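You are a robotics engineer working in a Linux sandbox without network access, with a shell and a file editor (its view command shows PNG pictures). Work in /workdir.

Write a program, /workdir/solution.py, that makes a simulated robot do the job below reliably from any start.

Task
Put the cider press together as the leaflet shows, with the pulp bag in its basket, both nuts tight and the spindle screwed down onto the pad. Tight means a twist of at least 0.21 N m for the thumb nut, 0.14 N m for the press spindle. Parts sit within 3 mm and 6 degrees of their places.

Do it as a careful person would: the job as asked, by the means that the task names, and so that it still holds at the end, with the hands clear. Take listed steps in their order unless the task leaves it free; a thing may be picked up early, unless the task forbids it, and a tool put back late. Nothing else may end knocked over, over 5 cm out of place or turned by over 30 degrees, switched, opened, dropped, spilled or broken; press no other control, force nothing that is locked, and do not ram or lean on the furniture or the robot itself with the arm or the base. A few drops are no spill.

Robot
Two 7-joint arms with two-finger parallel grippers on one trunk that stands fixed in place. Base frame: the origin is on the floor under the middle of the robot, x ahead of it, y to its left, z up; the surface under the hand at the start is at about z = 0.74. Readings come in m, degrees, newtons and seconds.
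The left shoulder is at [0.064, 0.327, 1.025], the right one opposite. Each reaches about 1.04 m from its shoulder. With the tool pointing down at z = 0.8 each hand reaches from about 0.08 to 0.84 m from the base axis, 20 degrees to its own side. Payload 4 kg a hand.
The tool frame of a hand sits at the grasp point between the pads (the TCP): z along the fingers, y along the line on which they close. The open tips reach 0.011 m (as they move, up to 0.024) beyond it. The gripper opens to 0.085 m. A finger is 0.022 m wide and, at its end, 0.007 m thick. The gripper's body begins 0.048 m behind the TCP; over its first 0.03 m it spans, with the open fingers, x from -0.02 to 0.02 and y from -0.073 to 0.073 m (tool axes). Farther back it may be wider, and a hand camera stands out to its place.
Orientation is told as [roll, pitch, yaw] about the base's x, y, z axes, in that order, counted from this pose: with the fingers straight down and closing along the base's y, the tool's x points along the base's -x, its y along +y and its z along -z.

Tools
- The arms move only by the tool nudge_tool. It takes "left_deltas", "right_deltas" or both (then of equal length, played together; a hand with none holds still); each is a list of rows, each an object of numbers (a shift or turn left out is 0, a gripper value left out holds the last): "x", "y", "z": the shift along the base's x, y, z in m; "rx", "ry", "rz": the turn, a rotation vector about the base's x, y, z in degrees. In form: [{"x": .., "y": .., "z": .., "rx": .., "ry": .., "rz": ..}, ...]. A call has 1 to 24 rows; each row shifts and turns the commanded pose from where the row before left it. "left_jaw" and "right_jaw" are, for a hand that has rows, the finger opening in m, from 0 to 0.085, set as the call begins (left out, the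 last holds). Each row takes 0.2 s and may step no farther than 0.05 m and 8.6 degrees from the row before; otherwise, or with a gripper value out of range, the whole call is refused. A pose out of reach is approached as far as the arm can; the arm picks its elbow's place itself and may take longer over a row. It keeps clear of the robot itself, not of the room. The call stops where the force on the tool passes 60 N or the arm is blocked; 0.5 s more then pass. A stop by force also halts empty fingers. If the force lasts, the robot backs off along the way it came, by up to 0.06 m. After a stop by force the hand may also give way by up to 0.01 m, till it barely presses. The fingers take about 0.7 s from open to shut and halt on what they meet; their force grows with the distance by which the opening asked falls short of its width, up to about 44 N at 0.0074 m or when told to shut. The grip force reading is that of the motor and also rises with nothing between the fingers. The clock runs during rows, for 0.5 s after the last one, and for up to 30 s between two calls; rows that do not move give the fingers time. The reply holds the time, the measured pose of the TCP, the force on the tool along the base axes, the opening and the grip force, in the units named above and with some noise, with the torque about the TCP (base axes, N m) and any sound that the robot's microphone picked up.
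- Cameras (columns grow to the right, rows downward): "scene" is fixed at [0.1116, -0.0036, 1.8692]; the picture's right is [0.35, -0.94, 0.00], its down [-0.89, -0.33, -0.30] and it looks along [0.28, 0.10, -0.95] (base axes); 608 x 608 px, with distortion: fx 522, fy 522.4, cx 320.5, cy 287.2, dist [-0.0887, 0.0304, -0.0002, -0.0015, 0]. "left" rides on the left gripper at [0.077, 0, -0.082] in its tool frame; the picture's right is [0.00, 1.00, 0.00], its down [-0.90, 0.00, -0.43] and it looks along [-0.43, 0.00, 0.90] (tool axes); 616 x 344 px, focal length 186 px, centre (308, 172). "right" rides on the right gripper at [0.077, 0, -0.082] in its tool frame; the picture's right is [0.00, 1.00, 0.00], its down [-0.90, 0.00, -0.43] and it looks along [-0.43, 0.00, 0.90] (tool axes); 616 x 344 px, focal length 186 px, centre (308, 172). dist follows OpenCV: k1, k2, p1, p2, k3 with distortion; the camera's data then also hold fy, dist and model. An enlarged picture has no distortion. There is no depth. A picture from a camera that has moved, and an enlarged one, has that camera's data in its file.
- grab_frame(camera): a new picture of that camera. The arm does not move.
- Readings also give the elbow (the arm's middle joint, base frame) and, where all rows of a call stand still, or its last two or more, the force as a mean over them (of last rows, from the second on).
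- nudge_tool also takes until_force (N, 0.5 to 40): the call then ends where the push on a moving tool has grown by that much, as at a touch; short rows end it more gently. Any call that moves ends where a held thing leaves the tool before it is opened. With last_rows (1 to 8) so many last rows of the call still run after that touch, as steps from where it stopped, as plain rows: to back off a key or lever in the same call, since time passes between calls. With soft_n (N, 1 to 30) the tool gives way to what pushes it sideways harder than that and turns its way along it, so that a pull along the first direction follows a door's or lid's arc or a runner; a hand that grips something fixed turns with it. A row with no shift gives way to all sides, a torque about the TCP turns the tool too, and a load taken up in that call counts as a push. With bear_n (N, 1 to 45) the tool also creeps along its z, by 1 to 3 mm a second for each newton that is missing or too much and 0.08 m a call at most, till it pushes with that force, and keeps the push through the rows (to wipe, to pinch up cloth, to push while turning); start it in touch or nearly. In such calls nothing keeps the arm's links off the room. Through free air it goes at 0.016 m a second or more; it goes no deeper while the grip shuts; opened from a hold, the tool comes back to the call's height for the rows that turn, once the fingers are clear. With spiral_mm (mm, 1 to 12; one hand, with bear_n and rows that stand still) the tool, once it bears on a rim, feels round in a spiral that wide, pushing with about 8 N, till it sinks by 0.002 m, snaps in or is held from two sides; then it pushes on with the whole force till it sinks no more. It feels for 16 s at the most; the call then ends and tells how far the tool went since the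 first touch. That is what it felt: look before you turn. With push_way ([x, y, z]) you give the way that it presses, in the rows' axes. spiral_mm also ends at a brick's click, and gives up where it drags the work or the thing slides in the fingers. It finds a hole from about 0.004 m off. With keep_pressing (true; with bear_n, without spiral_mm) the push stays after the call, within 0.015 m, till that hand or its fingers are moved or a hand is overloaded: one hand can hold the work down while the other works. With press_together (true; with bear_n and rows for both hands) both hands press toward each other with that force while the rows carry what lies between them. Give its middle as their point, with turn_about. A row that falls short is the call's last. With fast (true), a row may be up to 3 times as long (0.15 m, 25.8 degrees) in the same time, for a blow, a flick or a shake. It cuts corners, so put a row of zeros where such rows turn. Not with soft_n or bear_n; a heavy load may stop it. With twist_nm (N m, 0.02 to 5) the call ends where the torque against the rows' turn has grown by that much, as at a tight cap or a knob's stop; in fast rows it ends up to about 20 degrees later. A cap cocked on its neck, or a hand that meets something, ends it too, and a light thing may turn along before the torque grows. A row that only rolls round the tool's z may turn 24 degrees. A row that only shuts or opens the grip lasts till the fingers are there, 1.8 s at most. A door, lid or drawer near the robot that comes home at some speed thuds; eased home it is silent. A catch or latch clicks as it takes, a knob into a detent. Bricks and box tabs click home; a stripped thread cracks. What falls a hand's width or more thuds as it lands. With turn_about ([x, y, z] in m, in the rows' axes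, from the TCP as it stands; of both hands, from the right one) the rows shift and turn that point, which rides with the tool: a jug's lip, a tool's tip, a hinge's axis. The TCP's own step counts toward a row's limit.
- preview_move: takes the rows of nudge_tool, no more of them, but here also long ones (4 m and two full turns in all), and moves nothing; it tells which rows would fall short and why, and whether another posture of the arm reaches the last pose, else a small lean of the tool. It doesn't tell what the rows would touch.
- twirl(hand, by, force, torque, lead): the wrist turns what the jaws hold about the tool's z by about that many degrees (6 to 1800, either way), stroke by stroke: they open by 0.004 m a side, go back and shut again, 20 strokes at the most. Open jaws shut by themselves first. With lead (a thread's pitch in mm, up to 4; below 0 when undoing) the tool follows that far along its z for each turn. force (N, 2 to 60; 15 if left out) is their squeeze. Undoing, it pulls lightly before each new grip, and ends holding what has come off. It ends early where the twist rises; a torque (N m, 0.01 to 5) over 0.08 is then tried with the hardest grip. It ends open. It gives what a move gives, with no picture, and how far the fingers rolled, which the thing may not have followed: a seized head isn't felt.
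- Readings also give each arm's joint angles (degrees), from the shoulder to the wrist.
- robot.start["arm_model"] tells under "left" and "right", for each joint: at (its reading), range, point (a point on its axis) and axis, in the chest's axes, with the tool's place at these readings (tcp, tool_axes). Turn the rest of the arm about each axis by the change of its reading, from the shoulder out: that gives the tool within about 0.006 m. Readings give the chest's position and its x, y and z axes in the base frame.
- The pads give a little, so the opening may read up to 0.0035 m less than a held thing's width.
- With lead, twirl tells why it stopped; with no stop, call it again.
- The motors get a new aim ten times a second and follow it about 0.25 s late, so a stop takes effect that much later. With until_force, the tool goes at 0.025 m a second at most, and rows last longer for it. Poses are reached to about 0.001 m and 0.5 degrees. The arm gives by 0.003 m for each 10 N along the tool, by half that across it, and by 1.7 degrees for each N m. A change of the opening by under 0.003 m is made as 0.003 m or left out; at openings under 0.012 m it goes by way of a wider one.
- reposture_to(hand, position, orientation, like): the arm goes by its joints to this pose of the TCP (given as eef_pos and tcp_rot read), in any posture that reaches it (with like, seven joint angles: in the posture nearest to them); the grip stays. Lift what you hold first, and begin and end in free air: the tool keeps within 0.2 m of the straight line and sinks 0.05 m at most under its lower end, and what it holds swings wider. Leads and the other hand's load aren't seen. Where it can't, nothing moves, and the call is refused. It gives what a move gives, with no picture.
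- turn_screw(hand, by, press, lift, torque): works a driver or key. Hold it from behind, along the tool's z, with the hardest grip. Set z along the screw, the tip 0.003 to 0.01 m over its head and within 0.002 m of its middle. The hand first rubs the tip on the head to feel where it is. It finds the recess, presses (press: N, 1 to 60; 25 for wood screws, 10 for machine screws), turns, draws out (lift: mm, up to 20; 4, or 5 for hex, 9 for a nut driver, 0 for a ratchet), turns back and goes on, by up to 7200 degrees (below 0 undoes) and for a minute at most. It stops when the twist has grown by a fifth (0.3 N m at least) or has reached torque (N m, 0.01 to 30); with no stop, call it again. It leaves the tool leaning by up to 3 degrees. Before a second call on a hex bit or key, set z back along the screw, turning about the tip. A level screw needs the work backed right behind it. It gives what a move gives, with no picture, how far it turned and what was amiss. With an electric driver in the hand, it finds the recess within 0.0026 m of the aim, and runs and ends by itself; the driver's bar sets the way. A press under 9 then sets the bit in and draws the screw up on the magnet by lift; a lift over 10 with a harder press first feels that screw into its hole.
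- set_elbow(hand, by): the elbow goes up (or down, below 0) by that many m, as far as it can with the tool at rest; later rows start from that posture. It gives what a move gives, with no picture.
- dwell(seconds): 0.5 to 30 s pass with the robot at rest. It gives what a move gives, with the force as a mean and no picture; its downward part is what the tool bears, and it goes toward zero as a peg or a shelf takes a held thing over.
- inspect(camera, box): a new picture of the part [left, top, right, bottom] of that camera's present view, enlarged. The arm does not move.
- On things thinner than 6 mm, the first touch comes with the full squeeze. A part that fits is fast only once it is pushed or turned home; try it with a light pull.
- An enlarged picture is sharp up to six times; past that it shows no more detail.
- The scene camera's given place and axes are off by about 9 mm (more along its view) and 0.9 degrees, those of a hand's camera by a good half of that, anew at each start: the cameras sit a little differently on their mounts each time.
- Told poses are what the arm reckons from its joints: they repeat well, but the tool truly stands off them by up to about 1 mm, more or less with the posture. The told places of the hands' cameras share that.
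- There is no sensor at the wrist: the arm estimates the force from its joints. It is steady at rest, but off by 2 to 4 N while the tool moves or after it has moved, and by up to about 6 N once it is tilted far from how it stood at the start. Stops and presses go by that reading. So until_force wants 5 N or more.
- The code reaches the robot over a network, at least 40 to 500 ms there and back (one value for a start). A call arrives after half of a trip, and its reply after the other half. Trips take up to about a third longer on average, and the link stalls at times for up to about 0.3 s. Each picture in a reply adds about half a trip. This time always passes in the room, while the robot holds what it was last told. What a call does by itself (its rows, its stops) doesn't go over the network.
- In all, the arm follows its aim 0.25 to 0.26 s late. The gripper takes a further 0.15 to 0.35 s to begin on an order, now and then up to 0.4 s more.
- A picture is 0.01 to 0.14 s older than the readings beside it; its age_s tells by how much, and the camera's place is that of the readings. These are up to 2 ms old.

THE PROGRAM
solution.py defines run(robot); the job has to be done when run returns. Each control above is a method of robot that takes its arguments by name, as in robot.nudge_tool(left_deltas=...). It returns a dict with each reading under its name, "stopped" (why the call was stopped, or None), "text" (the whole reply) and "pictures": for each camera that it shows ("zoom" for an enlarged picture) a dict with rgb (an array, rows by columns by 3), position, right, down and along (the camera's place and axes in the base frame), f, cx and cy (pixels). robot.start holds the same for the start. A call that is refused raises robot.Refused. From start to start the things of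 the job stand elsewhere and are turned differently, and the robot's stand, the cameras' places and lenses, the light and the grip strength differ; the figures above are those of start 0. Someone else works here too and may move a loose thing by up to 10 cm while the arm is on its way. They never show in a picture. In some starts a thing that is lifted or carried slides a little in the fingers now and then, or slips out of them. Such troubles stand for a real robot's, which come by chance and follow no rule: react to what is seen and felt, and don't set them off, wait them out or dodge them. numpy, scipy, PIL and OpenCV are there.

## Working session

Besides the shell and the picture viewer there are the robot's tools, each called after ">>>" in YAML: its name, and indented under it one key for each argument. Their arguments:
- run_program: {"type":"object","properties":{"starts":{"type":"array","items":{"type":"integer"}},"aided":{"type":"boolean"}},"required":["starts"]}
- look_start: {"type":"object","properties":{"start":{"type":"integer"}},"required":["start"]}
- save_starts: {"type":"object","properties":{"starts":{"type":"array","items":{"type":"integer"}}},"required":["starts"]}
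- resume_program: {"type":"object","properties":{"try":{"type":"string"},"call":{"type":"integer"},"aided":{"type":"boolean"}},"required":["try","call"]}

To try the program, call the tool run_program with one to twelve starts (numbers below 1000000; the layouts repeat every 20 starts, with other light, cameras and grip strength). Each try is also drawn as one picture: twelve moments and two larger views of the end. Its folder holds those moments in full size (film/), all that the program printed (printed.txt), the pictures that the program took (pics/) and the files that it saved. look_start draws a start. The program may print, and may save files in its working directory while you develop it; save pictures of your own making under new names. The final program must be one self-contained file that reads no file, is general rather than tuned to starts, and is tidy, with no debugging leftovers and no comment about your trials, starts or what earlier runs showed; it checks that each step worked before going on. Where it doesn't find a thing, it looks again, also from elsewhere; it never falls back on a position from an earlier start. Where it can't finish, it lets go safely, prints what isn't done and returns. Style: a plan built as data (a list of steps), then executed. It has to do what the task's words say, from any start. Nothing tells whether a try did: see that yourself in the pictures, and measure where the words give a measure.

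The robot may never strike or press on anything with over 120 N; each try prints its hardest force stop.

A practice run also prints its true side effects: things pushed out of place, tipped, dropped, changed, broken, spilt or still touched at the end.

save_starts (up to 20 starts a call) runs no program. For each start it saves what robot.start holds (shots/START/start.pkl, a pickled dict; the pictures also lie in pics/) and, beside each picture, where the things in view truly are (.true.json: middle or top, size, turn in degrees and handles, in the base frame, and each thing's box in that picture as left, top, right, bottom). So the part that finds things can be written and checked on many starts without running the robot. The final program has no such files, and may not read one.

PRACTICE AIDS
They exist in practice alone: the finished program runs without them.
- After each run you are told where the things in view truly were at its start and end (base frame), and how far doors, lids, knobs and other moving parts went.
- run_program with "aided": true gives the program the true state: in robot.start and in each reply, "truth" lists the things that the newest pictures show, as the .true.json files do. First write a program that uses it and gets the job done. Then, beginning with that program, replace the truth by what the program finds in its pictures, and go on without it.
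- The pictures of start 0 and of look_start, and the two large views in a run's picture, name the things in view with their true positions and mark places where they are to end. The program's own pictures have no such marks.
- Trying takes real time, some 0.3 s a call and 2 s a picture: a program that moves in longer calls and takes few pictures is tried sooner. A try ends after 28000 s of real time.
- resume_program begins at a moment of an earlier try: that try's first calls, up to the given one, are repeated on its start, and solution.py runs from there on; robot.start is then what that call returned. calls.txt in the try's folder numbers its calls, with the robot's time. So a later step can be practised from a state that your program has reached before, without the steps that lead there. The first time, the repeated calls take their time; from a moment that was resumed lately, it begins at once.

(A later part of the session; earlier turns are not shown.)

```bash
cd /workdir; ./S 033_start101 19 | head -40; ./S 033_start101 20 | head -70
```

```text
STEP 19 start the spindle on its thread after call 612 cpu 71
CHOOSE spindle left (0, 0, 85) yaw -154 lean 0 final 0.1s
#614 repost r p=[420.1 -450.4 1079.8] e=[0.1 -0.4 -0.2][0.1 0. -0. ] F=[0 2 1] Tz=0.24 w=44.4 q7=105
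 guess spindle 0 1.52 [0.574 0.335 0.74 ]
 guess spindle 0 0.91 [0.481 0.26 0.74 ]
 guess spindle 0 0.5 [0.562 0.383 0.74 ]
 guess spindle 0 0.48 [0.568 0.449 0.74 ]
 guess spindle 1 1.02 [0.533 0.396 0.746]
 guess spindle 1 1.02 [0.556 0.25 0.746]
 refine spindle [ 0.7 0.5 0. 0. 0. -0. ] 0.76
 refine spindle [-2.3 -2.6 -0. 0. 0. -3.5] 0.76
 refine spindle [ 0. -5.2 -0. 0. 0. 8. ] 0.42
 refine spindle [-5.5 7.5 0. 0. 0. 2. ] 0.49
 refine spindle [-3.5 6.2 0. 0. 0. 1.8] 0.41
 refine spindle [-7.5 0.1 -1.4 -0. -0.7 0.3] 0.48
 refine spindle [12.8 -0.4 3.4 0.1 -4.1 -3.3] 0.37
LOCATE spindle [ 0.7 0.5 -0. 0. 0. -0.1] 0.7s
HOLD 1.9s [-0.3 0.1 0.8 -0. 0.1 -1. ] PRIOR 
 refine press base [ 0.7 1.2 0. 0. 0. -0.3] 0.83
 refine cross beam [-0.5 0. 0. 0. 0. 0.1] 0.84
LINEUP [-1.1 0.8 -0.8 0. -0.1 1.2] 2.5s
#635 l 7r[0,0,-17.0,0,0,0] uf=10 p=[412.7 97.1 1000.8] e=[-0.1 -0.2 7.7][-0.3 -0.1 0.4] F=[-3 0 -2] Tz=0.33 w=24.5 q7=-132 STOP=felt
LOWER True [0.1 0. 1.8]
#636 l 12r[0.5,-0.2,0,0,0,-90] bear_n=5 p=[413.4 96.6 999.9] e=[0.2 -0.3 -0.9][-0.1 -0.1 -0.1] F=[-4 1 3] Tz=0.37 w=24.5 q7=-48
#637 l 12r[-0.2,-0.5,0,0,0,-90] bear_n=5 p=[413. 96.2 999.1] e=[-0. -0.2 -0.8][-0.2 0.1 -0.3] F=[-4 2 3] Tz=0.26 w=24.5 q7=36
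#638 l 12r[-0.5,0.2,0,0,0,-90] bear_n=5 p=[412.6 96.3 998.1] e=[0.1 -0.3 -1. ][0.1 0.1 -0.3] F=[-3 4 2] Tz=0.26 w=24.5 q7=118
#640 l 13r[0,0,12.0,0,0,0] uf=7 p=[412.6 96.3 998.1] e=[0.1 -0.3 -14. ][0.1 0.1 -0.3] F=[-3 3 -5] Tz=0.23 w=24.5 q7=118 STOP=felt
THREAD True [ 0.1 -0.2 16.9]
STEP 20 tighten the spindle after call 642 cpu 75
#645 l 13r[0,0,-24.0,0,0,0] uf=6 p=[412.8 96.3 1013.2] e=[-0.1 -0.2 11.1][0. 0. -0.1] F=[-3 1 0] Tz=0.35 w=0 q7=-80 STOP=felt
TOUCH 16.0
#650 twirl l by=720 force=15 torque=0.3 lead=4 p=[413.1 97.1 1007. ] e=[0.3 0.8 -1.6][-0.4 -1.1 178.1] F=[-4 1 0] Tz=0.14 w=0 q7=81 STOP=the grip shut on nothing fingers rolled: 596.0 | stro
#654 l 13r[0,0,-24.0,0,0,0] uf=6 p=[412.7 96.9 1006.6] e=[-0.2 0.4 6.7][0. -0.1 0.1] F=[-4 2 1] Tz=0.3 w=0 q7=-84 STOP=felt
TOUCH 9.4
#658 twirl l by=720 force=15 torque=0.3 lead=4 p=[414.7 97.6 999.5] e=[1.8 1.1 -2.2][-1.3 0.2 -120.6] F=[-3 1 -2] Tz=0.19 w=0 q7=28 STOP=the grip shut on nothing fingers rolled: 660 | stroke
#662 l 13r[0,0,-24.0,0,0,0] uf=6 p=[413. 96.1 999.4] e=[0.1 -0.4 7. ][0.1 -0.1 0. ] F=[-3 -1 -1] Tz=0.18 w=0 q7=-84 STOP=felt
TOUCH 2.2
#668 twirl l by=720 force=15 torque=0.3 lead=4 p=[412.6 95.9 993.3] e=[-0.4 -0.6 -1. ][0.1 0.6 -170. ] F=[-2 4 -2] Tz=0.07 w=37.4 q7=70 STOP=it turns too hard, or the strokes slip, at about 
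#672 l 13r[0,0,-24.0,0,0,0] uf=6 p=[412.8 96. 996.4] e=[-0.1 -0.5 10.2][-0.1 0.1 0. ] F=[-2 1 -2] Tz=0.22 w=0 q7=-83 STOP=felt
TOUCH -0.8
#678 twirl l by=720 force=15 torque=0.3 lead=4 p=[413. 95.8 996.7] e=[0.1 -0.7 5.8][-0.4 -0.2 -144.3] F=[-3 1 -4] Tz=0.15 w=0 q7=48 STOP=the grip shut on nothing fingers rolled: 324.0 | stro
#682 l 13r[0,0,-24.0,0,0,0] uf=6 p=[412.8 95.7 996.4] e=[-0.1 -0.8 6.8][0. -0.1 0. ] F=[-3 1 0] Tz=0.28 w=0 q7=-84 STOP=felt
TOUCH -0.8
#686 twirl l by=720 force=15 torque=0.3 lead=4 p=[412.4 96.9 996.6] e=[-0.5 0.4 5.1][0. 0.3 -149. ] F=[-2 2 -2] Tz=0.04 w=0 q7=52 STOP=the grip shut on nothing fingers rolled: 312.0 | stroke
#690 l 13r[0,0,-24.1,0,0,0] uf=6 p=[412.2 96.6 996.4] e=[-0.7 0.1 6.9][-0. 0.1 -0.1] F=[-3 2 0] Tz=0.28 w=0 q7=-84 STOP=felt
TOUCH -0.8
#695 twirl l by=720 force=15 torque=0.3 lead=4 p=[412.9 95.4 996.8] e=[0.1 -0.9 5.1][-0.5 -0.7 119.5] F=[-3 2 -1] Tz=0.26 w=0 q7=128 STOP=the grip shut on nothing fingers rolled: 263.0 | str
#700 l 13r[0,0,-24.0,0,0,0] uf=6 p=[412.7 95.6 996.4] e=[-0.2 -0.9 6.7][0.1 0.2 0.1] F=[-3 3 0] Tz=0.29 w=0 q7=-85 STOP=felt
TOUCH -0.8
#706 twirl l by=720 force=15 torque=0.3 lead=4 p=[412.6 96.4 996.5] e=[0. -0.5 5. ][-0.1 0.1 -140.7] F=[-2 1 -2] Tz=0.18 w=0 q7=44 STOP=the grip shut on nothing fingers rolled: 312.0 | strok
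#710 l 13r[0,0,-24.0,0,0,0] uf=6 p=[412.4 96.6 996.3] e=[-0.5 0.1 6.9][-0.1 -0. 0.1] F=[-4 1 1] Tz=0.2 w=0 q7=-84 STOP=felt
TOUCH -0.9
#716 twirl l by=720 force=15 torque=0.3 lead=4 p=[411.1 96.9 996.4] e=[-2.1 0.5 5.5][0.2 -0.3 -128.9] F=[-3 3 -2] Tz=0.29 w=0 q7=34 STOP=the grip shut on nothing fingers rolled: 346.0 | stro
#720 l 13r[0,0,-24.1,0,0,0] uf=6 p=[413. 96.6 996.4] e=[0.1 0.1 7.1][0. 0. 0.] F=[-4 1 1] Tz=0.27 w=0 q7=-84 STOP=felt
TOUCH -0.8
#724 twirl l by=720 force=15 torque=0.3 lead=4 p=[411.1 96.7 996.6] e=[-1.8 0.2 5.1][-0. -0. -120.1] F=[-3 0 -1] Tz=0.18 w=0 q7=26 STOP=the grip shut on nothing fingers rolled: 300 | strokes
#728 l 13r[0,0,-24.1,0,0,0] uf=6 p=[413.2 96.7 996.4] e=[0.3 0.2 6.9][0.1 0.3 -0.3] F=[-4 0 1] Tz=0.24 w=0 q7=-84 STOP=felt
TOUCH -0.8
#734 twirl l by=720 force=15 torque=0.3 lead=4 p=[410.9 95.2 996.6] e=[-2.9 -0.5 4.9][0.1 0.4 -119.7] F=[-1 -1 -2] Tz=0.18 w=0 q7=25 STOP=the grip shut on nothing fingers rolled: 300 | strok
PRINT tighten the spindle: the spindle is not where it should be
 refine press base [ 0.1 0. 0. 0. 0. -0.2] 0.53
 refine cross beam [-0.2 -0.2 0. 0. 0. 0.1] 0.88
 refine spindle [-0.8 -0.3 0. 0. 0. 2.7] 0.48
 guess spindle 0 0.64 [0.65 0.078 0.767]
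 guess spindle 0 0.59 [0.647 0.012 0.767]
 guess spindle 0 0.59 [0.425 0.309 0.767]
 guess spindle 0 0.48 [ 0.65 -0.015 0.767]
 guess spindle 0 0.48 [0.431 0.36 0.767]
 refine spindle [-4.1 2.5 0. 0. 0. -5.3] 0.52
 refine spindle [-4. -7.9 0. 0. 0. -0.7] 0.52
 refine spindle [0.1 3.3 0. 0. 0. 1.2] 0.37
 refine spindle [ 7. -8.8 0. 0. 0. -0.8] 0.6
 refine spindle [-1.6 4.1 0. 0. 0. 1.9] 0.3
 fit tip [ 0.1 -0.4 0.6 -0.6 -0.4 0. ] 0.54
 fit tip [-0.1 -0.8 0.9 -1.2 -0.1 -0. ] 0.53
 fit tip [ 0.2 0.3 0.4 0.2 -0.7 -0. ] 0.37
 fit tip [ 0.2 -0.6 0.9 -1.1 -0.1 -0. ] 0.61
 fit tip [0.2 0.4 0.4 0.5 0.3 0. ] 0.31
SEEK spindle [ 0.658 -0.007 0.767] 97 0 
SEEK spindle [ 0.658 -0.007 0.767] 97 0 
CHOOSE spindle right (0, 0, 85) yaw -54 lean 0 final 0.0s
 refine spindle [ 2.8 -11.3 0. 0. 0. 1.9] 0.14
 fit tip [-0.3 -0.3 -0.8 -0.1 0.1 -0. ] 0.14
PRINT tighten the spindle: the spindle is not where it should be
 guess spindle 0 0.79 [ 0.454 -0.016 0.74 ]
 guess spindle 0 0.67 [0.454 0.185 0.74 ]
 guess spindle 0 0.67 [0.514 0.077 0.74 ]
 guess spindle 0 0.55 [0.508 0.113 0.74 ]
 guess spindle 0 0.55 [0.505 0.044 0.74 ]
 guess spindle 0 0.78 [ 0.472 -0.016 0.767]
 guess spindle 0 0.72 [0.52 0.083 0.767]
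 guess spindle 0 0.66 [0.496 0.029 0.767]
 guess spindle 0 0.59 [0.517 0.107 0.767]
 guess spindle 0 0.58 [0.514 0.053 0.767]
 guess spindle 1 0.5 [0.384 0.034 0.773]
 guess spindle 1 0.5 [ 0.488 -0.071 0.773]
 refine spindle [ 1.8 12.6 0. 0. 0. -3.4] 0.58
 refine spindle [ 7.4 6.2 -0. 0. 0. -4.6] 0.57
```

```bash
cd /workdir && ./S 033_start108 19 | head -40; ./S 033_start108 20 | head -50
```

```text
STEP 19 start the spindle on its thread after call 540 cpu 67
CHOOSE spindle left (0, 0, 48) yaw -107 lean 0 ('stage', ([0.46 , 0.4923, 0.7456]), 84) 0.4s
#542 repost r p=[420.2 -450.1 1079.9] e=[0.2 -0.1 -0.1][-0.2 0.3 0.2] F=[2 0 0] Tz=-0.03 w=44.8 q7=104
 guess spindle 1 1.3 [0.754 0.384 0.746]
 guess spindle 1 1.3 [0.799 0.525 0.746]
 refine spindle [-0. -0. -0.2 -0. -0.4 1.2] 0.75
 refine spindle [ 1.5 -0.1 0.7 -0. -0.1 7. ] 0.76
 refine spindle [ 1.9 -0.1 1.4 -0. -1.6 0.4] 0.37
LOCATE spindle [-0. -0. -0.2 -0.1 -0.4 1.3] 0.8s
HOLD 2.7s [ 0.1 -0.3 0.5 0.9 0.2 -0.8] PRIOR 
LINEUP [-0. -0. -0.5 -0.9 -0.2 0.8] 2.8s
#563 l 5r[0,0,-11.0,0,0,0] uf=10 p=[462.3 444.2 765.3] e=[1. -0.3 4.4][0.2 0.3 -0.3] F=[0 -1 0] Tz=-0.1 w=11.6 q7=74 STOP=felt
LOWER True [ 0.4 -0.2 -0.9]
#567 repost l p=[420.4 449.6 1080.4] e=[0.4 -0.4 0.4][-0. 0.2 0.1] F=[0 -1 0] Tz=-0.05 w=21.6 q7=103
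CHOOSE spindle left (0, 0, 35) yaw -90 lean 45 ('stage', ([0.7202, 0.3631, 0.746 ]), 0) 0.2s
 guess spindle 1 1.18 [0.457 0.491 0.746]
 guess spindle 1 1.18 [0.457 0.343 0.746]
 guess spindle 1 0.75 [0.46 0.497 0.773]
 guess spindle 1 0.75 [0.46 0.349 0.773]
 refine spindle [ 1.9 -0. 0. 0. -4.8 -0.8] 0.63
 refine spindle [ 4.9 0.1 -1. 0. -4.8 -0.7] 0.63
 refine spindle [ 1.2 -0.3 2.6 0. -0.3 0.9] 0.44
 refine spindle [ 4.2 -0.4 3.8 -0.1 -4.4 3.3] 0.44
 refine spindle [-1. 0.2 -2.1 -0.1 -4.4 1. ] 0.32
LOCATE spindle [ 1.9 -0. 0. 0. -4.7 -0.7] 1.5s
HOLD 1.0s [-0.2 -0. 0.2 -0. -1.4 -0. ] PRIOR 
 fit mark [ 0.2 -0. 0. 0. 0. 0. ] 0.65
LINEUP [-1.3 -0.9 0.6 -0.2 1.4 -0.2] 1.5s
#592 l 13r[0,0,-32.0,0,0,0] uf=10 p=[718.7 349.2 796.5] e=[1.3 0.4 5.8][0. -0.2 -0. ] F=[-2 -1 -1] Tz=-0.07 w=11.6 q7=57 STOP=felt
LOWER True [ 0.3 0.1 -0.5]
#597 repost l p=[420. 449.9 1080.1] e=[0. -0.1 0.1][-0.1 0.1 0.1] F=[0 -1 -3] Tz=-0.08 w=24.0 q7=104
CHOOSE spindle left (0, 0, 85) yaw -162 lean 0 final 0.1s
 refine spindle [ 0. 0.6 0. -0. -0. 0.1] 0.59
LOCATE spindle [-0.3 0.7 0. -0. -0. 0.1] 1.1s
HOLD 2.1s [ 0.4 -0.1 -0.2 0.6 -0.7 -13.9] PRIOR 
 refine press base [ 0.8 -1. 0. 0. 0. 0. ] 0.85
 refine cross beam [ 0.3 -0.1 0. 0. 0. -0. ] 0.86
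LINEUP [-1.7 1. 0.2 -0.6 0.8 -1.1] 2.8s
#618 l 7r[0,0,-17.0,0,0,0] uf=10 p=[477.9 75.3 999.5] e=[0.3 1. 7.6][-0.1 0.2 -0. ] F=[-1 0 -1] Tz=-0.02 w=24.8 q7=-129 STOP=felt
LOWER True [0.3 0.2 2.7]
STEP 20 tighten the spindle after call 625 cpu 80
#628 l 13r[0,0,-24.0,0,0,0] uf=6 p=[478.3 76. 1014.4] e=[0.4 0.1 11.9][-0.4 -0.2 -0.3] F=[0 -2 1] Tz=0.02 w=0 q7=-77 STOP=felt
TOUCH 17.2
#632 twirl l by=720 force=15 torque=0.3 lead=4 p=[478.1 75.9 1001.4] e=[0.2 -0. -8.1][0.5 0.8 -179.7] F=[-1 0 -1] Tz=-0.11 w=37.6 q7=86 STOP= fingers rolled: 720 | strokes: 5
#636 l 13r[0,0,-24.0,0,0,0] uf=6 p=[478.8 76.4 1006. ] e=[0.9 0.5 11.7][-0.1 -0.2 -0.3] F=[0 -1 0] Tz=-0.11 w=0 q7=-77 STOP=felt
TOUCH 8.8
#642 twirl l by=720 force=15 torque=0.3 lead=4 p=[477.7 75.1 992.5] e=[-0.4 -0.6 -8.1][1. -0.7 179.8] F=[0 0 -2] Tz=-0.07 w=37.6 q7=86 STOP= fingers rolled: 720 | strokes: 5
#646 l 13r[0,0,-24.0,0,0,0] uf=6 p=[477.2 75.1 998.3] e=[-0.7 -0.8 12.9][0.1 -0.1 -0. ] F=[-1 -3 0] Tz=-0.06 w=0 q7=-77 STOP=felt
TOUCH 1.1
#650 twirl l by=720 force=15 torque=0.3 lead=4 p=[477.6 76.6 997.3] e=[-0.3 0.7 3.9][-0. -0. 170.] F=[0 1 0] Tz=0.04 w=0 q7=95 STOP=the grip shut on nothing fingers rolled: 343.0 | strokes: 
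#654 l 13r[0,0,-24.0,0,0,0] uf=6 p=[477.3 76.7 997.5] e=[-0.6 0.8 7.3][0.1 0. -0. ] F=[1 -1 0] Tz=-0.01 w=0 q7=-77 STOP=felt
TOUCH 0.3
#658 twirl l by=720 force=15 torque=0.3 lead=4 p=[477.3 75.7 997.2] e=[-0.6 -0.2 4.6][0.2 -0.3 -130.1] F=[0 -1 0] Tz=-0.04 w=0 q7=42 STOP=the grip shut on nothing fingers rolled: 472.0 | str
#662 l 13r[0,0,-24.1,0,0,0] uf=6 p=[477. 74.8 997.3] e=[-0.9 -1.1 7.2][-0.1 -0. -0.3] F=[-1 -2 -1] Tz=-0.21 w=0 q7=-77 STOP=felt
TOUCH 0.1
#667 twirl l by=720 force=15 torque=0.3 lead=4 p=[477.7 76.1 993.3] e=[-0.1 0.6 1.2][1. -0.5 -118. ] F=[2 0 1] Tz=-0.03 w=37.2 q7=30 STOP=it turns too hard, or the strokes slip, at about 0.2
#671 l 13r[0,0,-24.0,0,0,0] uf=6 p=[477.4 76. 997.4] e=[-0.5 0.1 11.2][0.1 0.2 -0.1] F=[-2 -1 -1] Tz=0.1 w=0 q7=-77 STOP=felt
TOUCH 0.2
#676 twirl l by=720 force=15 torque=0.3 lead=4 p=[477.6 75.6 993.9] e=[-0.2 -0.2 1. ][0.6 0.3 -139.8] F=[-1 1 -2] Tz=-0.12 w=37.2 q7=50 STOP=it turns too hard, or the strokes slip, at about 
#680 l 13r[0,0,-24.0,0,0,0] uf=6 p=[477.7 75.6 997.3] e=[-0.2 -0.3 10.5][-0.1 0.1 -0.3] F=[-1 0 -1] Tz=0.01 w=0 q7=-77 STOP=felt
TOUCH 0.1
#685 twirl l by=720 force=15 torque=0.3 lead=4 p=[476.7 75.5 997.1] e=[-1.3 -0.1 4.2][0.7 0.4 -132.1] F=[0 -1 -2] Tz=-0.02 w=0 q7=43 STOP=the grip shut on nothing fingers rolled: 352.0 | str
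#689 l 13r[0,0,-24.2,0,0,0] uf=6 p=[478.1 75.9 997.3] e=[0.2 -0. 7.3][0.1 0. -0. ] F=[0 1 -1] Tz=-0.08 w=0 q7=-77 STOP=felt
TOUCH 0.1
#694 twirl l by=720 force=15 torque=0.3 lead=4 p=[478.6 75.3 992.7] e=[0.8 -1.2 0.5][-0.2 0.6 80.2] F=[3 -2 -3] Tz=-0.01 w=37.6 q7=173 STOP=it turns too hard, or the strokes slip, at about 0
#699 l 13r[0,0,-24.6,0,0,0] uf=6 p=[478.4 75.7 997.2] e=[0.5 -0.2 11.6][-0.3 -0.3 -0. ] F=[-1 -1 -1] Tz=-0.02 w=0 q7=-78 STOP=felt
TOUCH 0
#706 twirl l by=720 force=15 torque=0.3 lead=4 p=[477.8 76.6 992.9] e=[0.2 1.5 1.2][0.6 -0.9 -139.7] F=[1 0 -1] Tz=-0.01 w=37.6 q7=49 STOP=it turns too hard, or the strokes slip, at about 0.
#710 l 13r[0,0,-24.4,0,0,0] uf=6 p=[477.6 76.9 997.5] e=[-0.3 1. 11.7][-0.1 -0.1 -0.1] F=[1 0 -1] Tz=-0.11 w=0 q7=-77 STOP=felt
TOUCH 0.3
#715 twirl l by=720 force=15 torque=0.3 lead=4 p=[477.6 74.6 997.9] e=[-0. -1.5 5. ][0.3 0.2 -150. ] F=[0 -3 -1] Tz=0 w=36.9 q7=58 STOP=it turns too hard, or the strokes slip, at about 0.29 
PRINT tighten the spindle: the spindle is not where it should be
 refine press base [-0.3 0.3 0. 0. 0. -0.1] 0.5
 refine cross beam [ 0.3 -0.2 0. 0. 0. 0. ] 0.84
 refine spindle [0.6 0.3 0. 0. 0. 4.2] 0.44
 guess spindle 0 0.56 [ 0.772 -0.077 0.74 ]
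 guess spindle 0 0.53 [ 0.748 -0.074 0.767]
 guess spindle 0 0.46 [ 0.754 -0.041 0.767]
 refine spindle [ 9.2 4.1 -0. 0. 0. -3.6] 0.39
 refine spindle [ 6.7 -9.1 0. 0. 0. 2.5] 0.42
 refine spindle [-1.1 -2. 0. 0. 0. -4.5] 0.35
 fit tip [ 0.1 -0.9 0.6 -1.1 -0.2 0. ] 0.4
 fit tip [-0.5 0.2 -0.1 0.3 0. -0. ] 0.4
 fit tip [-0.1 -0.2 0.1 0.6 -0.6 -0. ] 0.31
 guess spindle 0 0.46 [ 0.258 -0.652 0.74 ]
 guess spindle 0 0.46 [0.366 0.086 0.74 ]
 guess spindle 0 0.46 [ 0.273 -0.637 0.767]
 guess spindle 1 0.5 [0.412 0.016 0.773]
 guess spindle 1 0.5 [0.308 0.12 0.773]
 refine spindle [-5.2 -4.9 0. 0. 0. 0.3] 0.51
```

```bash
cd /workdir && grep -E 'CAL|calfit|FOUND' runs/033_start111/log.txt; ./S 033_start111 1 | head -40; ./S 033_start111 2 | head -70
```

```text
   calfit 0.69
CAL left [-4.  -1.1  1.2 -0.   0.3  0.2] [-0.03  0.27  0.18] 7.7s
   calfit 0.76
CAL right [-2.4 -0.3  1.2 -0.1 -0.2  0. ] [-0.11 -0.16  0.02] 6.6s
STEP 1 set the pocket ring round the boss after call 40 cpu 33
CHOOSE pocket ring left [49.8895 20.6649 24. ] yaw 121 lean 0 final 0.1s
#42 repost r p=[420.4 -449.8 1079.7] e=[0.4 0.2 -0.3][0. 0. 0.1] F=[0 -2 0] Tz=0.01 w=85.1 q7=104
 refine pocket ring [-0.1 -0.3 -0. 0. 0. -0.2] 0.56
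 refine pocket ring [-0.1 -0.3 0. 0. 0. -0.3] 0.56
LOCATE pocket ring [-0.1 -0.3 -0. 0. 0. -0.2] 0.2s
HOLD 0.5s [ 0.2 -0.2 -1.1 0.4 0.2 -0.3] PRIOR 
 refine press base [ 0. 0.3 -0. 0. 0. 0.1] 0.7
LINEUP [-0.1 0. 1.1 -0.4 -0.2 0.1] 0.8s
#61 l 7r[0,0,-17.0,0,0,0] uf=10 p=[479.3 -87.4 808.6] e=[1.1 -0.5 6.7][0. 0.2 -0.5] F=[-1 0 -1] Tz=0.13 w=16.8 q7=56 STOP=felt
LOWER True [ 0.8 -0.6 1.4]
 refine pocket ring [ 0.7 0.3 0. 0. 0. -0.4] 0.48
 fit tip [ 0.2 0. 2. 0.2 0.5 -0. ] 0.52
CONFIRM pocket ring True [ 0.7 0.3 0. 0. 0. -0.4] 
STEP 2 stand stave 1 in its pocket after call 64 cpu 35
CHOOSE stave left (0, 0, 92) yaw 104 lean 0 final 0.1s
 refine stave [-0.8 0. 0. 0. 0. -1.4] 0.74
LOCATE stave [-1.4 -0.1 0. 0. 0. -1.3] 0.8s
HOLD 0.1s [ 0. 0. 0.4 0. 0. -0. ] PRIOR 
 refine press base [-0.2 -0.3 0. 0. 0. -0. ] 0.7
 refine pocket ring [ 0.2 -0.6 0. 0. 0. -0.1] 0.49
PRINT stand stave 1 in its pocket: the pocket ring is not where it should be
 refine press base [ 0.2 0.4 -0. 0. 0. -0.1] 0.63
 refine press base [-2.8 0. 0. 0. 0. 2. ] 0.63
 refine pocket ring [ 0.2 -0.1 0. 0. 0. 0.3] 0.52
SEEK pocket ring [ 0.432 -0.062 0.776] -51 0 
HOLD 0.1s [-0. 0. -0. -0. 0. -0.] PRIOR 
 refine press base [-0.1 -0.5 -0. 0. 0. -0. ] 0.7
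 refine pocket ring [ 0. -0.5 0. 0. 0. -0.3] 0.5
PRINT stand stave 1 in its pocket: the pocket ring is not where it should be
 refine press base [ 0.1 0.3 0. 0. 0. -0. ] 0.63
 refine press base [0.1 0.3 0. 0. 0. 2. ] 0.63
 refine pocket ring [-0. -0.2 0. 0. 0. 0.1] 0.53
SEEK pocket ring [ 0.431 -0.062 0.776] -51 0 
HOLD 0.1s [-0. -0. -0. -0. 0. 0.] PRIOR 
 refine press base [-0.1 -0.4 0. 0. 0. 0.1] 0.7
 refine pocket ring [-0.1 -0.5 0. 0. 0. -0.4] 0.49
PRINT stand stave 1 in its pocket: the pocket ring is not where it should be
 refine press base [0. 0.7 0. 0. 0. 0.1] 0.61
 refine press base [0. 0.7 0. 0. 0. 2.1] 0.61
 refine pocket ring [-0.2 0.1 0. 0. 0. -0.2] 0.51
SEEK pocket ring [ 0.431 -0.062 0.776] -51 0 
HOLD 0.1s [ 0. 0. 0. 0. -0. 0.] PRIOR 
 refine press base [-0.1 -0.7 0. 0. 0. -0.2] 0.7
 refine pocket ring [ 0.2 -0.6 0. 0. 0. -0.2] 0.49
PRINT stand stave 1 in its pocket: the pocket ring is not where it should be
 refine press base [ 0.3 0.8 -0. 0. 0. 0.1] 0.62
 refine press base [-2.7 0.4 0. 0. 0. 2.1] 0.62
 refine pocket ring [ 0.2 0.3 0. 0. 0. -0.1] 0.51
SEEK pocket ring [ 0.431 -0.062 0.776] -51 0 
HOLD 0.1s [-0. -0. -0. 0. 0. 0.] PRIOR 
 refine press base [-0.3 -0.7 0. 0. 0. -0.1] 0.71
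 refine pocket ring [ 0. -0.5 0. 0. 0. -0.2] 0.48
PRINT stand stave 1 in its pocket: the pocket ring is not where it should be
Traceback (most recent call last):
 File "solution.py", line 2014, in _new_perform
 try: _perform(job, step)
 ~~~~~~~~^^^^^^^^^^^
 File "solution.py", line 1823, in perform
 raise setback
 File "solution.py", line 1818, in perform
 return step.action(self, *step.details)
 ~~~~~~~~~~~^^^^^^^^^^^^^^^^^^^^^
 File "solution.py", line 1724, in fit_part
 self.put(arm, place)
 ~~~~~~~~^^^^^^^^^^^^
 File "solution.py", line 1673, in put
 tool = self.line_up(arm, place, tool)
 File "solution.py", line 1938, in new
 r = old(s, *a, **k); fn(s, r, pre, _time.process_time() - t0, *a, **k); return r
 File "solution.py", line 1619, in line_up
 self.relocate(support, its_views, 5)
 ~~~~~~~~~~~~~^^^^^^^^^^^^^^^^^^^^^^^
 File "solution.py", line 1437, in relocate
 raise Missing(thing)
<run_path>.Missing: the pocket ring is not where it should be

PRINT Stopped: the pocket ring is not where it should be. Not done: stand stave 1 in its pocket; stand stave 2 in its pocket; stand stave 3 in its pocket; stand stave 4 in its pocket; stand 
HOLD 0.1s [ 0. 0. -0.2 -0. -0. -0. ] PRIOR 
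LINEUP [-0. -0. 0.2 0. 0. 0. ] 0.2s
#166 l 5r[0,0,-11.0,0,0,0] uf=10 p=[319.6 129.1 827.4] e=[-0.3 -0.1 5.3][0.1 -0.2 -0.2] F=[-2 0 1] Tz=-0.04 w=8.7 q7=-4 STOP=felt
LOWER True [-0.5 -0.8 -0.4]
```

```bash
cd /workdir && for r in 100 101 102 103 104 105 106 107 108 109 110; do echo "== $r"; awk '/^STEP/{k=$2} k==20' runs/033_start$r/log.txt | grep -E 'twirl|twist_nm|TOUCH' | sed 's/ by=720.*STOP=/ /; s/nudge_ . deltas=//; s/ t=.* e=/ e=/; s/q=\[[^]]*\]//' | cut -c1-260 | head -14; done
```

```text
== 100
TOUCH 16.4
#562 twirl l  fingers rolled: 720.0 | strokes: 5
TOUCH 8.4
#570 twirl l  fingers rolled: 720.0 | strokes: 5
TOUCH 0.5
#581 twirl l the twist at the wrist rose to the torque asked for fingers rolled: 71.0 | strokes: 3 | stopped: the twist at the wrist rose to the torque asked for
TOUCH -0.7
#591 24r[0.0,0.0,0.0,0.1,0.0,-48.0] twist_nm=0.3 e=[-0.9 0.6 0.3][0. -0.3 46. ] F=[0 1 0] Tz=-0.21 w=23.9  STOP=stopped in row 3 (left hand): the torque grew by the amount asked
== 101
TOUCH 16.0
#650 twirl l the grip shut on nothing fingers rolled: 596.0 | strokes: 4 | stopped: the grip shut on nothing
TOUCH 9.4
#658 twirl l the grip shut on nothing fingers rolled: 660.0 | strokes: 4 | stopped: the grip shut on nothing
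TOUCH 2.2
#668 twirl l it turns too hard, or the strokes slip, at about 0.27 N m fingers rolled: 324.0 | strokes: 4 | stopped: it turns too hard, or the strokes slip, at about 0.27 N m
TOUCH -0.8
#678 twirl l the grip shut on nothing fingers rolled: 324.0 | strokes: 3 | stopped: the grip shut on nothing
TOUCH -0.8
#686 twirl l the grip shut on nothing fingers rolled: 312.0 | strokes: 3 | stopped: the grip shut on nothing
TOUCH -0.8
#695 twirl l the grip shut on nothing fingers rolled: 263.0 | strokes: 2 | stopped: the grip shut on nothing
TOUCH -0.8
#706 twirl l the grip shut on nothing fingers rolled: 312.0 | strokes: 3 | stopped: the grip shut on nothing
== 102
TOUCH 16.9
#624 twirl l  fingers rolled: 720.0 | strokes: 5
TOUCH 8.7
#632 twirl l  fingers rolled: 720.0 | strokes: 5
TOUCH 0.7
#641 twirl l the twist at the wrist rose to the torque asked for fingers rolled: 70.0 | strokes: 3 | stopped: the twist at the wrist rose to the torque asked for
TOUCH -0.0
#651 24r[0.0,0.0,0.0,-0.1,-0.2,-48.0] twist_nm=0.3 e=[0.3 0.6 0. ][0.3 0.3 44.6] F=[0 0 0] Tz=-0.23 w=24.0  STOP=stopped in row 3 (left hand): the torque grew by the amount asked
== 103
TOUCH 17.3
#576 twirl l  fingers rolled: 720.0 | strokes: 5
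TOUCH 9.2
#588 twirl l  fingers rolled: 720.0 | strokes: 5
TOUCH 1.1
#597 twirl l the twist at the wrist rose to the torque asked for fingers rolled: 95.0 | strokes: 3 | stopped: the twist at the wrist rose to the torque asked for
TOUCH 0.2
#607 24r[0.0,0.0,0.0,0.2,-0.1,-48.0] twist_nm=0.3 e=[0.5 0.3 0.1][-0. 0.2 20.5] F=[0 -2 -3] Tz=-0.24 w=23.9  STOP=stopped in row 15 (left hand): the torque grew by the amount asked
== 104
TOUCH 17.4
#599 twirl l  fingers rolled: 720.0 | strokes: 5
TOUCH 9.1
#608 twirl l  fingers rolled: 720.0 | strokes: 5
TOUCH 1.4
#620 twirl l the twist at the wrist rose to the torque asked for fingers rolled: 72.0 | strokes: 3 | stopped: the twist at the wrist rose to the torque asked for
TOUCH 0.2
#629 24r[0.0,0.0,0.0,0.0,0.0,-48.0] twist_nm=0.3 e=[-0.1 0.1 0. ][-0. -0. 45.1] F=[1 0 3] Tz=-0.35 w=24.1  STOP=stopped in row 3 (left hand): the torque grew by the amount asked
== 105
TOUCH 16.9
#642 twirl l  fingers rolled: 720.0 | strokes: 5
TOUCH 8.9
#650 twirl l  fingers rolled: 720.0 | strokes: 5
TOUCH 0.9
#660 twirl l the twist at the wrist rose to the torque asked for fingers rolled: 96.0 | strokes: 3 | stopped: the twist at the wrist rose to the torque asked for
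TOUCH -0.3
#669 24r[0.0,0.0,0.0,0.0,0.0,-48.0] twist_nm=0.3 e=[0.2 -0. 0.6][-0. 0.1 44. ] F=[-1 -1 0] Tz=-0.1 w=24.0  STOP=stopped in row 3 (left hand): the torque grew by the amount asked
== 106
TOUCH 16.5
#567 twirl l  fingers rolled: 720.0 | strokes: 5
TOUCH 8.4
#576 twirl l  fingers rolled: 720.0 | strokes: 5
TOUCH 0.3
#585 twirl l the twist at the wrist rose to the torque asked for fingers rolled: 97.0 | strokes: 3 | stopped: the twist at the wrist rose to the torque asked for
TOUCH -0.6
#594 24r[0.0,0.0,0.0,-0.0,-0.0,-48.0] twist_nm=0.3 e=[0.4 0.1 -0.1][0.1 0.2 37.2] F=[1 0 0] Tz=-0.23 w=24.1  STOP=stopped in row 7 (left hand): the torque grew by the amount asked
== 107
TOUCH 16.6
#621 twirl l  fingers rolled: 720.0 | strokes: 5
TOUCH 8.7
#631 twirl l  fingers rolled: 720.0 | strokes: 5
TOUCH 0.5
#640 twirl l the twist at the wrist rose to the torque asked for fingers rolled: 94.0 | strokes: 3 | stopped: the twist at the wrist rose to the torque asked for
TOUCH -0.4
#650 24r[0.0,0.0,0.0,0.0,0.1,-48.0] twist_nm=0.3 e=[0. 0.2 0.3][0.2 -0.1 44.9] F=[0 1 1] Tz=-0.21 w=24.1  STOP=stopped in row 3 (left hand): the torque grew by the amount asked
== 108
TOUCH 17.2
#632 twirl l  fingers rolled: 720.0 | strokes: 5
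TOUCH 8.8
#642 twirl l  fingers rolled: 720.0 | strokes: 5
TOUCH 1.1
#650 twirl l the grip shut on nothing fingers rolled: 343.0 | strokes: 7 | stopped: the grip shut on nothing
TOUCH 0.3
#658 twirl l the grip shut on nothing fingers rolled: 472.0 | strokes: 4 | stopped: the grip shut on nothing
TOUCH 0.1
#667 twirl l it turns too hard, or the strokes slip, at about 0.26 N m fingers rolled: 280.0 | strokes: 4 | stopped: it turns too hard, or the strokes slip, at about 0.26 N m
TOUCH 0.2
#676 twirl l it turns too hard, or the strokes slip, at about 0.26 N m fingers rolled: 287.0 | strokes: 4 | stopped: it turns too hard, or the strokes slip, at about 0.26 N m
TOUCH 0.1
#685 twirl l the grip shut on nothing fingers rolled: 352.0 | strokes: 3 | stopped: the grip shut on nothing
== 109
TOUCH 16.9
#588 twirl l  fingers rolled: 720.0 | strokes: 5
TOUCH 9.0
#599 twirl l  fingers rolled: 720.0 | strokes: 5
TOUCH 0.8
#607 twirl l the twist at the wrist rose to the torque asked for fingers rolled: 95.0 | strokes: 3 | stopped: the twist at the wrist rose to the torque asked for
TOUCH -0.2
#617 24r[0.0,0.0,0.0,0.2,-0.1,-48.0] twist_nm=0.3 e=[0.3 -0.1 0.6][0.2 -0. 0.3] F=[-1 0 0] Tz=0.18 w=24.1 
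#618 twirl l the twist at the wrist rose to the torque asked for fingers rolled: 251.0 | strokes: 4 | stopped: the twist at the wrist rose to the torque asked for
TOUCH -0.0
#628 24r[0.0,0.0,0.0,0.0,0.0,-48.0] twist_nm=0.3 e=[0.6 -0. -0.4][0. 0. 36.8] F=[0 1 0] Tz=-0.03 w=24.1  STOP=stopped in row 7 (left hand): the torque grew by the amount asked
== 110
TOUCH 16.1
#620 twirl l  fingers rolled: 720.0 | strokes: 5
TOUCH 8.3
#628 twirl l  fingers rolled: 720.0 | strokes: 5
TOUCH 0.3
#636 twirl l the twist at the wrist rose to the torque asked for fingers rolled: 83.0 | strokes: 4 | stopped: the twist at the wrist rose to the torque asked for
TOUCH -1.2
#645 24r[0.0,0.0,0.0,0.0,0.0,-48.0] twist_nm=0.3 e=[0.2 0.1 0.3][-0.1 0.1 46.8] F=[1 0 1] Tz=0.0 w=24.0  STOP=stopped in row 3 (left hand): the torque grew by the amount asked
```

```bash
cd /workdir && cat tmp/v5.py; cat tmp/v3.py
```

```text
from dev import *
import re
# v5.py run:substring[:k] : k-th picture after the last log line holding the substring
ims=[]
for a in sys.argv[1:]:
    run,key,k=(a.split(':')+['0'])[:3]
    L=open(f'runs/{run}/log.txt').read().split('\n'); Q=logpics(run)
    i=[i for i,l in enumerate(L) if key in l and 'Stopped' not in l][-1]
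    n=[int(l.split()[0][1:]) for l in L[i:] if ' inspec' in l][int(k)]
    print(a,n); ims.append(overlay(as_view(Q[n]),[]))
tile(ims,'tmp/o.png',2,1,1)
from dev import *
import sys
Q=logpics(sys.argv[1]); ns=list(Q); print(ns)
a=sys.argv[2:]
sel=[int(x) for x in a] if a and int(a[0])>0 else ns[int(a[0]) if a else -6:][:6]
tile([drawn(Q[n]) for n in sel],'tmp/o.png',2,1,1)
```

```bash
cd /workdir && for r in 100 101 102 103 104 105 106 107 108 109 110; do echo "== $r"; awk '/^STEP/{k=$2} k==16||k==18' runs/033_start$r/log.txt | grep -E 'twirl|twist_nm|TOUCH' | sed 's/ by=720.*STOP=/ /; s/nudge_ . deltas=[^ ]*//; s/ t=.* Tz=/ Tz=/; s/q=\[[^]]*\]//; s/| stopped.*//; s/the twist at the wrist rose to the torque asked for/ASKED/; s/fingers rolled://; s/STOP=stopped in//; s/(.* hand): the torque grew by the amount asked//; s/^#[0-9]* //; s/twirl . //; s/| strokes: /s/' | tr '\n' ';' | sed 's/  */ /g' | cut -c1-600; echo; done; grep -h 'too hard' runs/0[23]*/log.txt | sed 's/.*torque=\([0-9.]*\).*at about \([0-9.]*\).*/\1 \2/' | sort | uniq -c
```

```text
== 100
TOUCH 5.7; 720.0 s5;TOUCH 3.1; 720.0 s5;TOUCH 0.7;ASKED 465.0 s4 ;TOUCH -1.1; twist_nm=0.4 Tz=0.03 w=28.3 row 3 ;TOUCH 7.0; 720.0 s5;TOUCH 4.3; 720.0 s5;TOUCH 2.1;ASKED 482.0 s5 ;TOUCH 0.2; twist_nm=0.4 Tz=-0.05 w=28.3 row 2 ;

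== 101
TOUCH 5.4; 720.0 s5;TOUCH 3.1; 720.0 s5;TOUCH 0.6;ASKED 451.0 s5 ;TOUCH -0.9; twist_nm=0.4 Tz=0.16 w=28.3 ;ASKED 513.0 s7 ;TOUCH -1.4; twist_nm=0.4 Tz=0.26 w=28.7 ;TOUCH 6.6; 720.0 s5;TOUCH 4.1; 720.0 s5;TOUCH 1.5;ASKED 431.0 s5 ;TOUCH 0.1; twist_nm=0.4 Tz=0.24 w=28.0 ;it turns too hard, or the strokes slip, at about 0.37 N m 254.0 s4 ;TOUCH 0.1; 651.0 s7;TOUCH -0.0;ASKED 265.0 s4 ;TOUCH -0.0; twist_nm=0.4 Tz=0.51 w=27.3 row 10 ;

== 102
TOUCH 6.5; 720.0 s5;TOUCH 3.8; 720.0 s5;TOUCH 1.3;ASKED 453.0 s5 ;TOUCH -0.0; twist_nm=0.4 Tz=0.03 w=27.2 row 22 ;TOUCH 6.2; 720.0 s5;TOUCH 4.1; 720.0 s5;TOUCH 1.3;ASKED 446.0 s4 ;TOUCH -0.3; twist_nm=0.4 Tz=-0.11 w=26.8 row 8 ;

== 103
TOUCH 6.3; 720.0 s5;TOUCH 3.9; 720.0 s5;TOUCH 1.6;ASKED 557.0 s5 ;TOUCH -0.3; twist_nm=0.4 Tz=-0.05 w=27.0 row 12 ;TOUCH 7.3; 720.0 s5;TOUCH 5.0; 720.0 s5;TOUCH 2.2;ASKED 502.0 s6 ;TOUCH 0.7; twist_nm=0.4 Tz=0.06 w=27.0 row 3 ;

== 104
TOUCH 6.0; 720.0 s5;TOUCH 3.4; 720.0 s5;TOUCH 0.8;ASKED 462.0 s5 ;TOUCH -0.8; twist_nm=0.4 Tz=0.03 w=27.1 row 2 ;TOUCH 6.0; 720.0 s5;TOUCH 3.2; 720.0 s5;TOUCH 1.0;ASKED 459.0 s5 ;TOUCH -0.6; twist_nm=0.4 Tz=-0.21 w=26.7 row 5 ;

== 105
TOUCH 6.5; 720.0 s5;TOUCH 4.1; 720.0 s5;TOUCH 1.7;ASKED 492.0 s5 ;TOUCH 0.2; twist_nm=0.4 Tz=0.13 w=26.9 row 8 ;TOUCH 6.8; 720.0 s5;TOUCH 4.2; 720.0 s5;TOUCH 1.8;ASKED 425.0 s4 ;TOUCH 0.1; twist_nm=0.4 Tz=0.01 w=26.9 row 3 ;

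== 106
TOUCH 5.7; 720.0 s5;TOUCH 3.1; 720.0 s5;TOUCH 0.8;ASKED 468.0 s6 ;TOUCH -0.9; twist_nm=0.4 Tz=0.04 w=27.5 row 3 ;TOUCH 5.8; 720.0 s5;TOUCH 3.2; 720.0 s5;TOUCH 0.9;ASKED 483.0 s5 ;TOUCH -0.9; twist_nm=0.4 Tz=0.05 w=27.3 row 4 ;

== 107
TOUCH 6.4; 720.0 s5;TOUCH 4.3; 720.0 s5;TOUCH 1.5;ASKED 483.0 s5 ;TOUCH 0.0; twist_nm=0.4 Tz=-0.03 w=26.9 row 17 ;TOUCH 6.4; 720.0 s5;TOUCH 4.0; 720.0 s5;TOUCH 1.4;ASKED 454.0 s4 ;TOUCH -0.2; twist_nm=0.4 Tz=-0.08 w=26.9 row 20 ;

== 108
TOUCH 6.4; 720.0 s5;TOUCH 3.9; 720.0 s5;TOUCH 1.2;ASKED 452.0 s6 ;TOUCH -0.3; twist_nm=0.4 Tz=-0.16 w=26.8 row 7 ;TOUCH 6.4; 720.0 s5;TOUCH 4.0; 720.0 s5;TOUCH 1.5;ASKED 483.0 s6 ;TOUCH -0.1; twist_nm=0.4 Tz=0.32 w=27.6 ;ASKED 506.0 s5 ;TOUCH 0.1; twist_nm=0.4 Tz=0.28 w=27.6 ;

== 109
TOUCH 6.2; 720.0 s5;TOUCH 3.6; 720.0 s5;TOUCH 1.2;ASKED 456.0 s4 ;TOUCH -0.3; twist_nm=0.4 Tz=-0.18 w=26.8 row 10 ;TOUCH 6.3; 720.0 s5;TOUCH 3.8; 720.0 s5;TOUCH 1.3;ASKED 469.0 s6 ;TOUCH -0.5; twist_nm=0.4 Tz=-0.14 w=26.8 row 4 ;

== 110
TOUCH 6.4; 720.0 s5;TOUCH 3.9; 720.0 s5;TOUCH 1.4;ASKED 453.0 s5 ;TOUCH -0.3; twist_nm=0.4 Tz=-0.06 w=26.8 row 16 ;TOUCH 6.4; 720.0 s5;TOUCH 3.9; 720.0 s5;TOUCH 1.5;ASKED 450.0 s5 ;TOUCH -0.3; twist_nm=0.4 Tz=-0.09 w=26.8 row 8 ;

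      3 0.3 0.26
      1 0.3 0.27
      1 0.3 0.28
      1 0.3 0.29
      1 0.4 0.37
```

```bash
cd /workdir && ./py tmp/v3.py 033_start111 77 78 79 80 81 82 2>&1 | tail -3; grep -n -E 'inspec|refine|PRINT' runs/033_start111/log.txt | sed -n 38,62p
```

```text
    tile([drawn(Q[n]) for n in sel],'tmp/o.png',2,1,1)
                ~^^^
KeyError: 80
107:   refine pocket ring [ 0.2 -0.6  0.   0.   0.  -0.1] 0.49
108:PRINT stand stave 1 in its pocket: the pocket ring is not where it should be
112:#87 inspec l box=[48, 0, 514, 260]
114:#89 inspec l box=[93, 0, 535, 247]
115:   refine press base [ 0.2  0.4 -0.   0.   0.  -0.1] 0.63
116:   refine press base [-2.8  0.   0.   0.   0.   2. ] 0.63
118:#91 inspec l box=[121, 16, 478, 215]
120:#93 inspec l box=[162, 34, 467, 204]
121:   refine pocket ring [ 0.2 -0.1  0.   0.   0.   0.3] 0.52
124:#95 inspec l box=[179, 136, 450, 287]
125:#96 inspec l box=[0, 0, 616, 344]
126:#97 inspec l box=[192, 68, 516, 249]
128:#99 inspec l box=[179, 136, 450, 287]
129:#100 inspec l box=[0, 0, 616, 344]
130:#101 inspec l box=[194, 52, 539, 245]
132:   refine press base [-0.1 -0.5 -0.   0.   0.  -0. ] 0.7
133:   refine pocket ring [ 0.  -0.5  0.   0.   0.  -0.3] 0.5
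134:PRINT stand stave 1 in its pocket: the pocket ring is not where it should be
138:#105 inspec l box=[48, 0, 516, 262]
140:#107 inspec l box=[92, 0, 534, 247]
141:   refine press base [ 0.1  0.3  0.   0.   0.  -0. ] 0.63
142:   refine press base [0.1 0.3 0.  0.  0.  2. ] 0.63
144:#109 inspec l box=[123, 15, 480, 214]
146:#111 inspec l box=[163, 36, 465, 204]
147:   refine pocket ring [-0.  -0.2  0.   0.   0.   0.1] 0.53
```

```bash
cd /workdir && ./py tmp/v3.py 033_start111 97 101 93 91 2>&1 | tail -1 | cut -c1-100
```

```text
[5, 7, 9, 11, 13, 15, 17, 19, 21, 24, 26, 28, 30, 32, 34, 36, 38, 40, 44, 52, 53, 55, 56, 64, 66, 77
```

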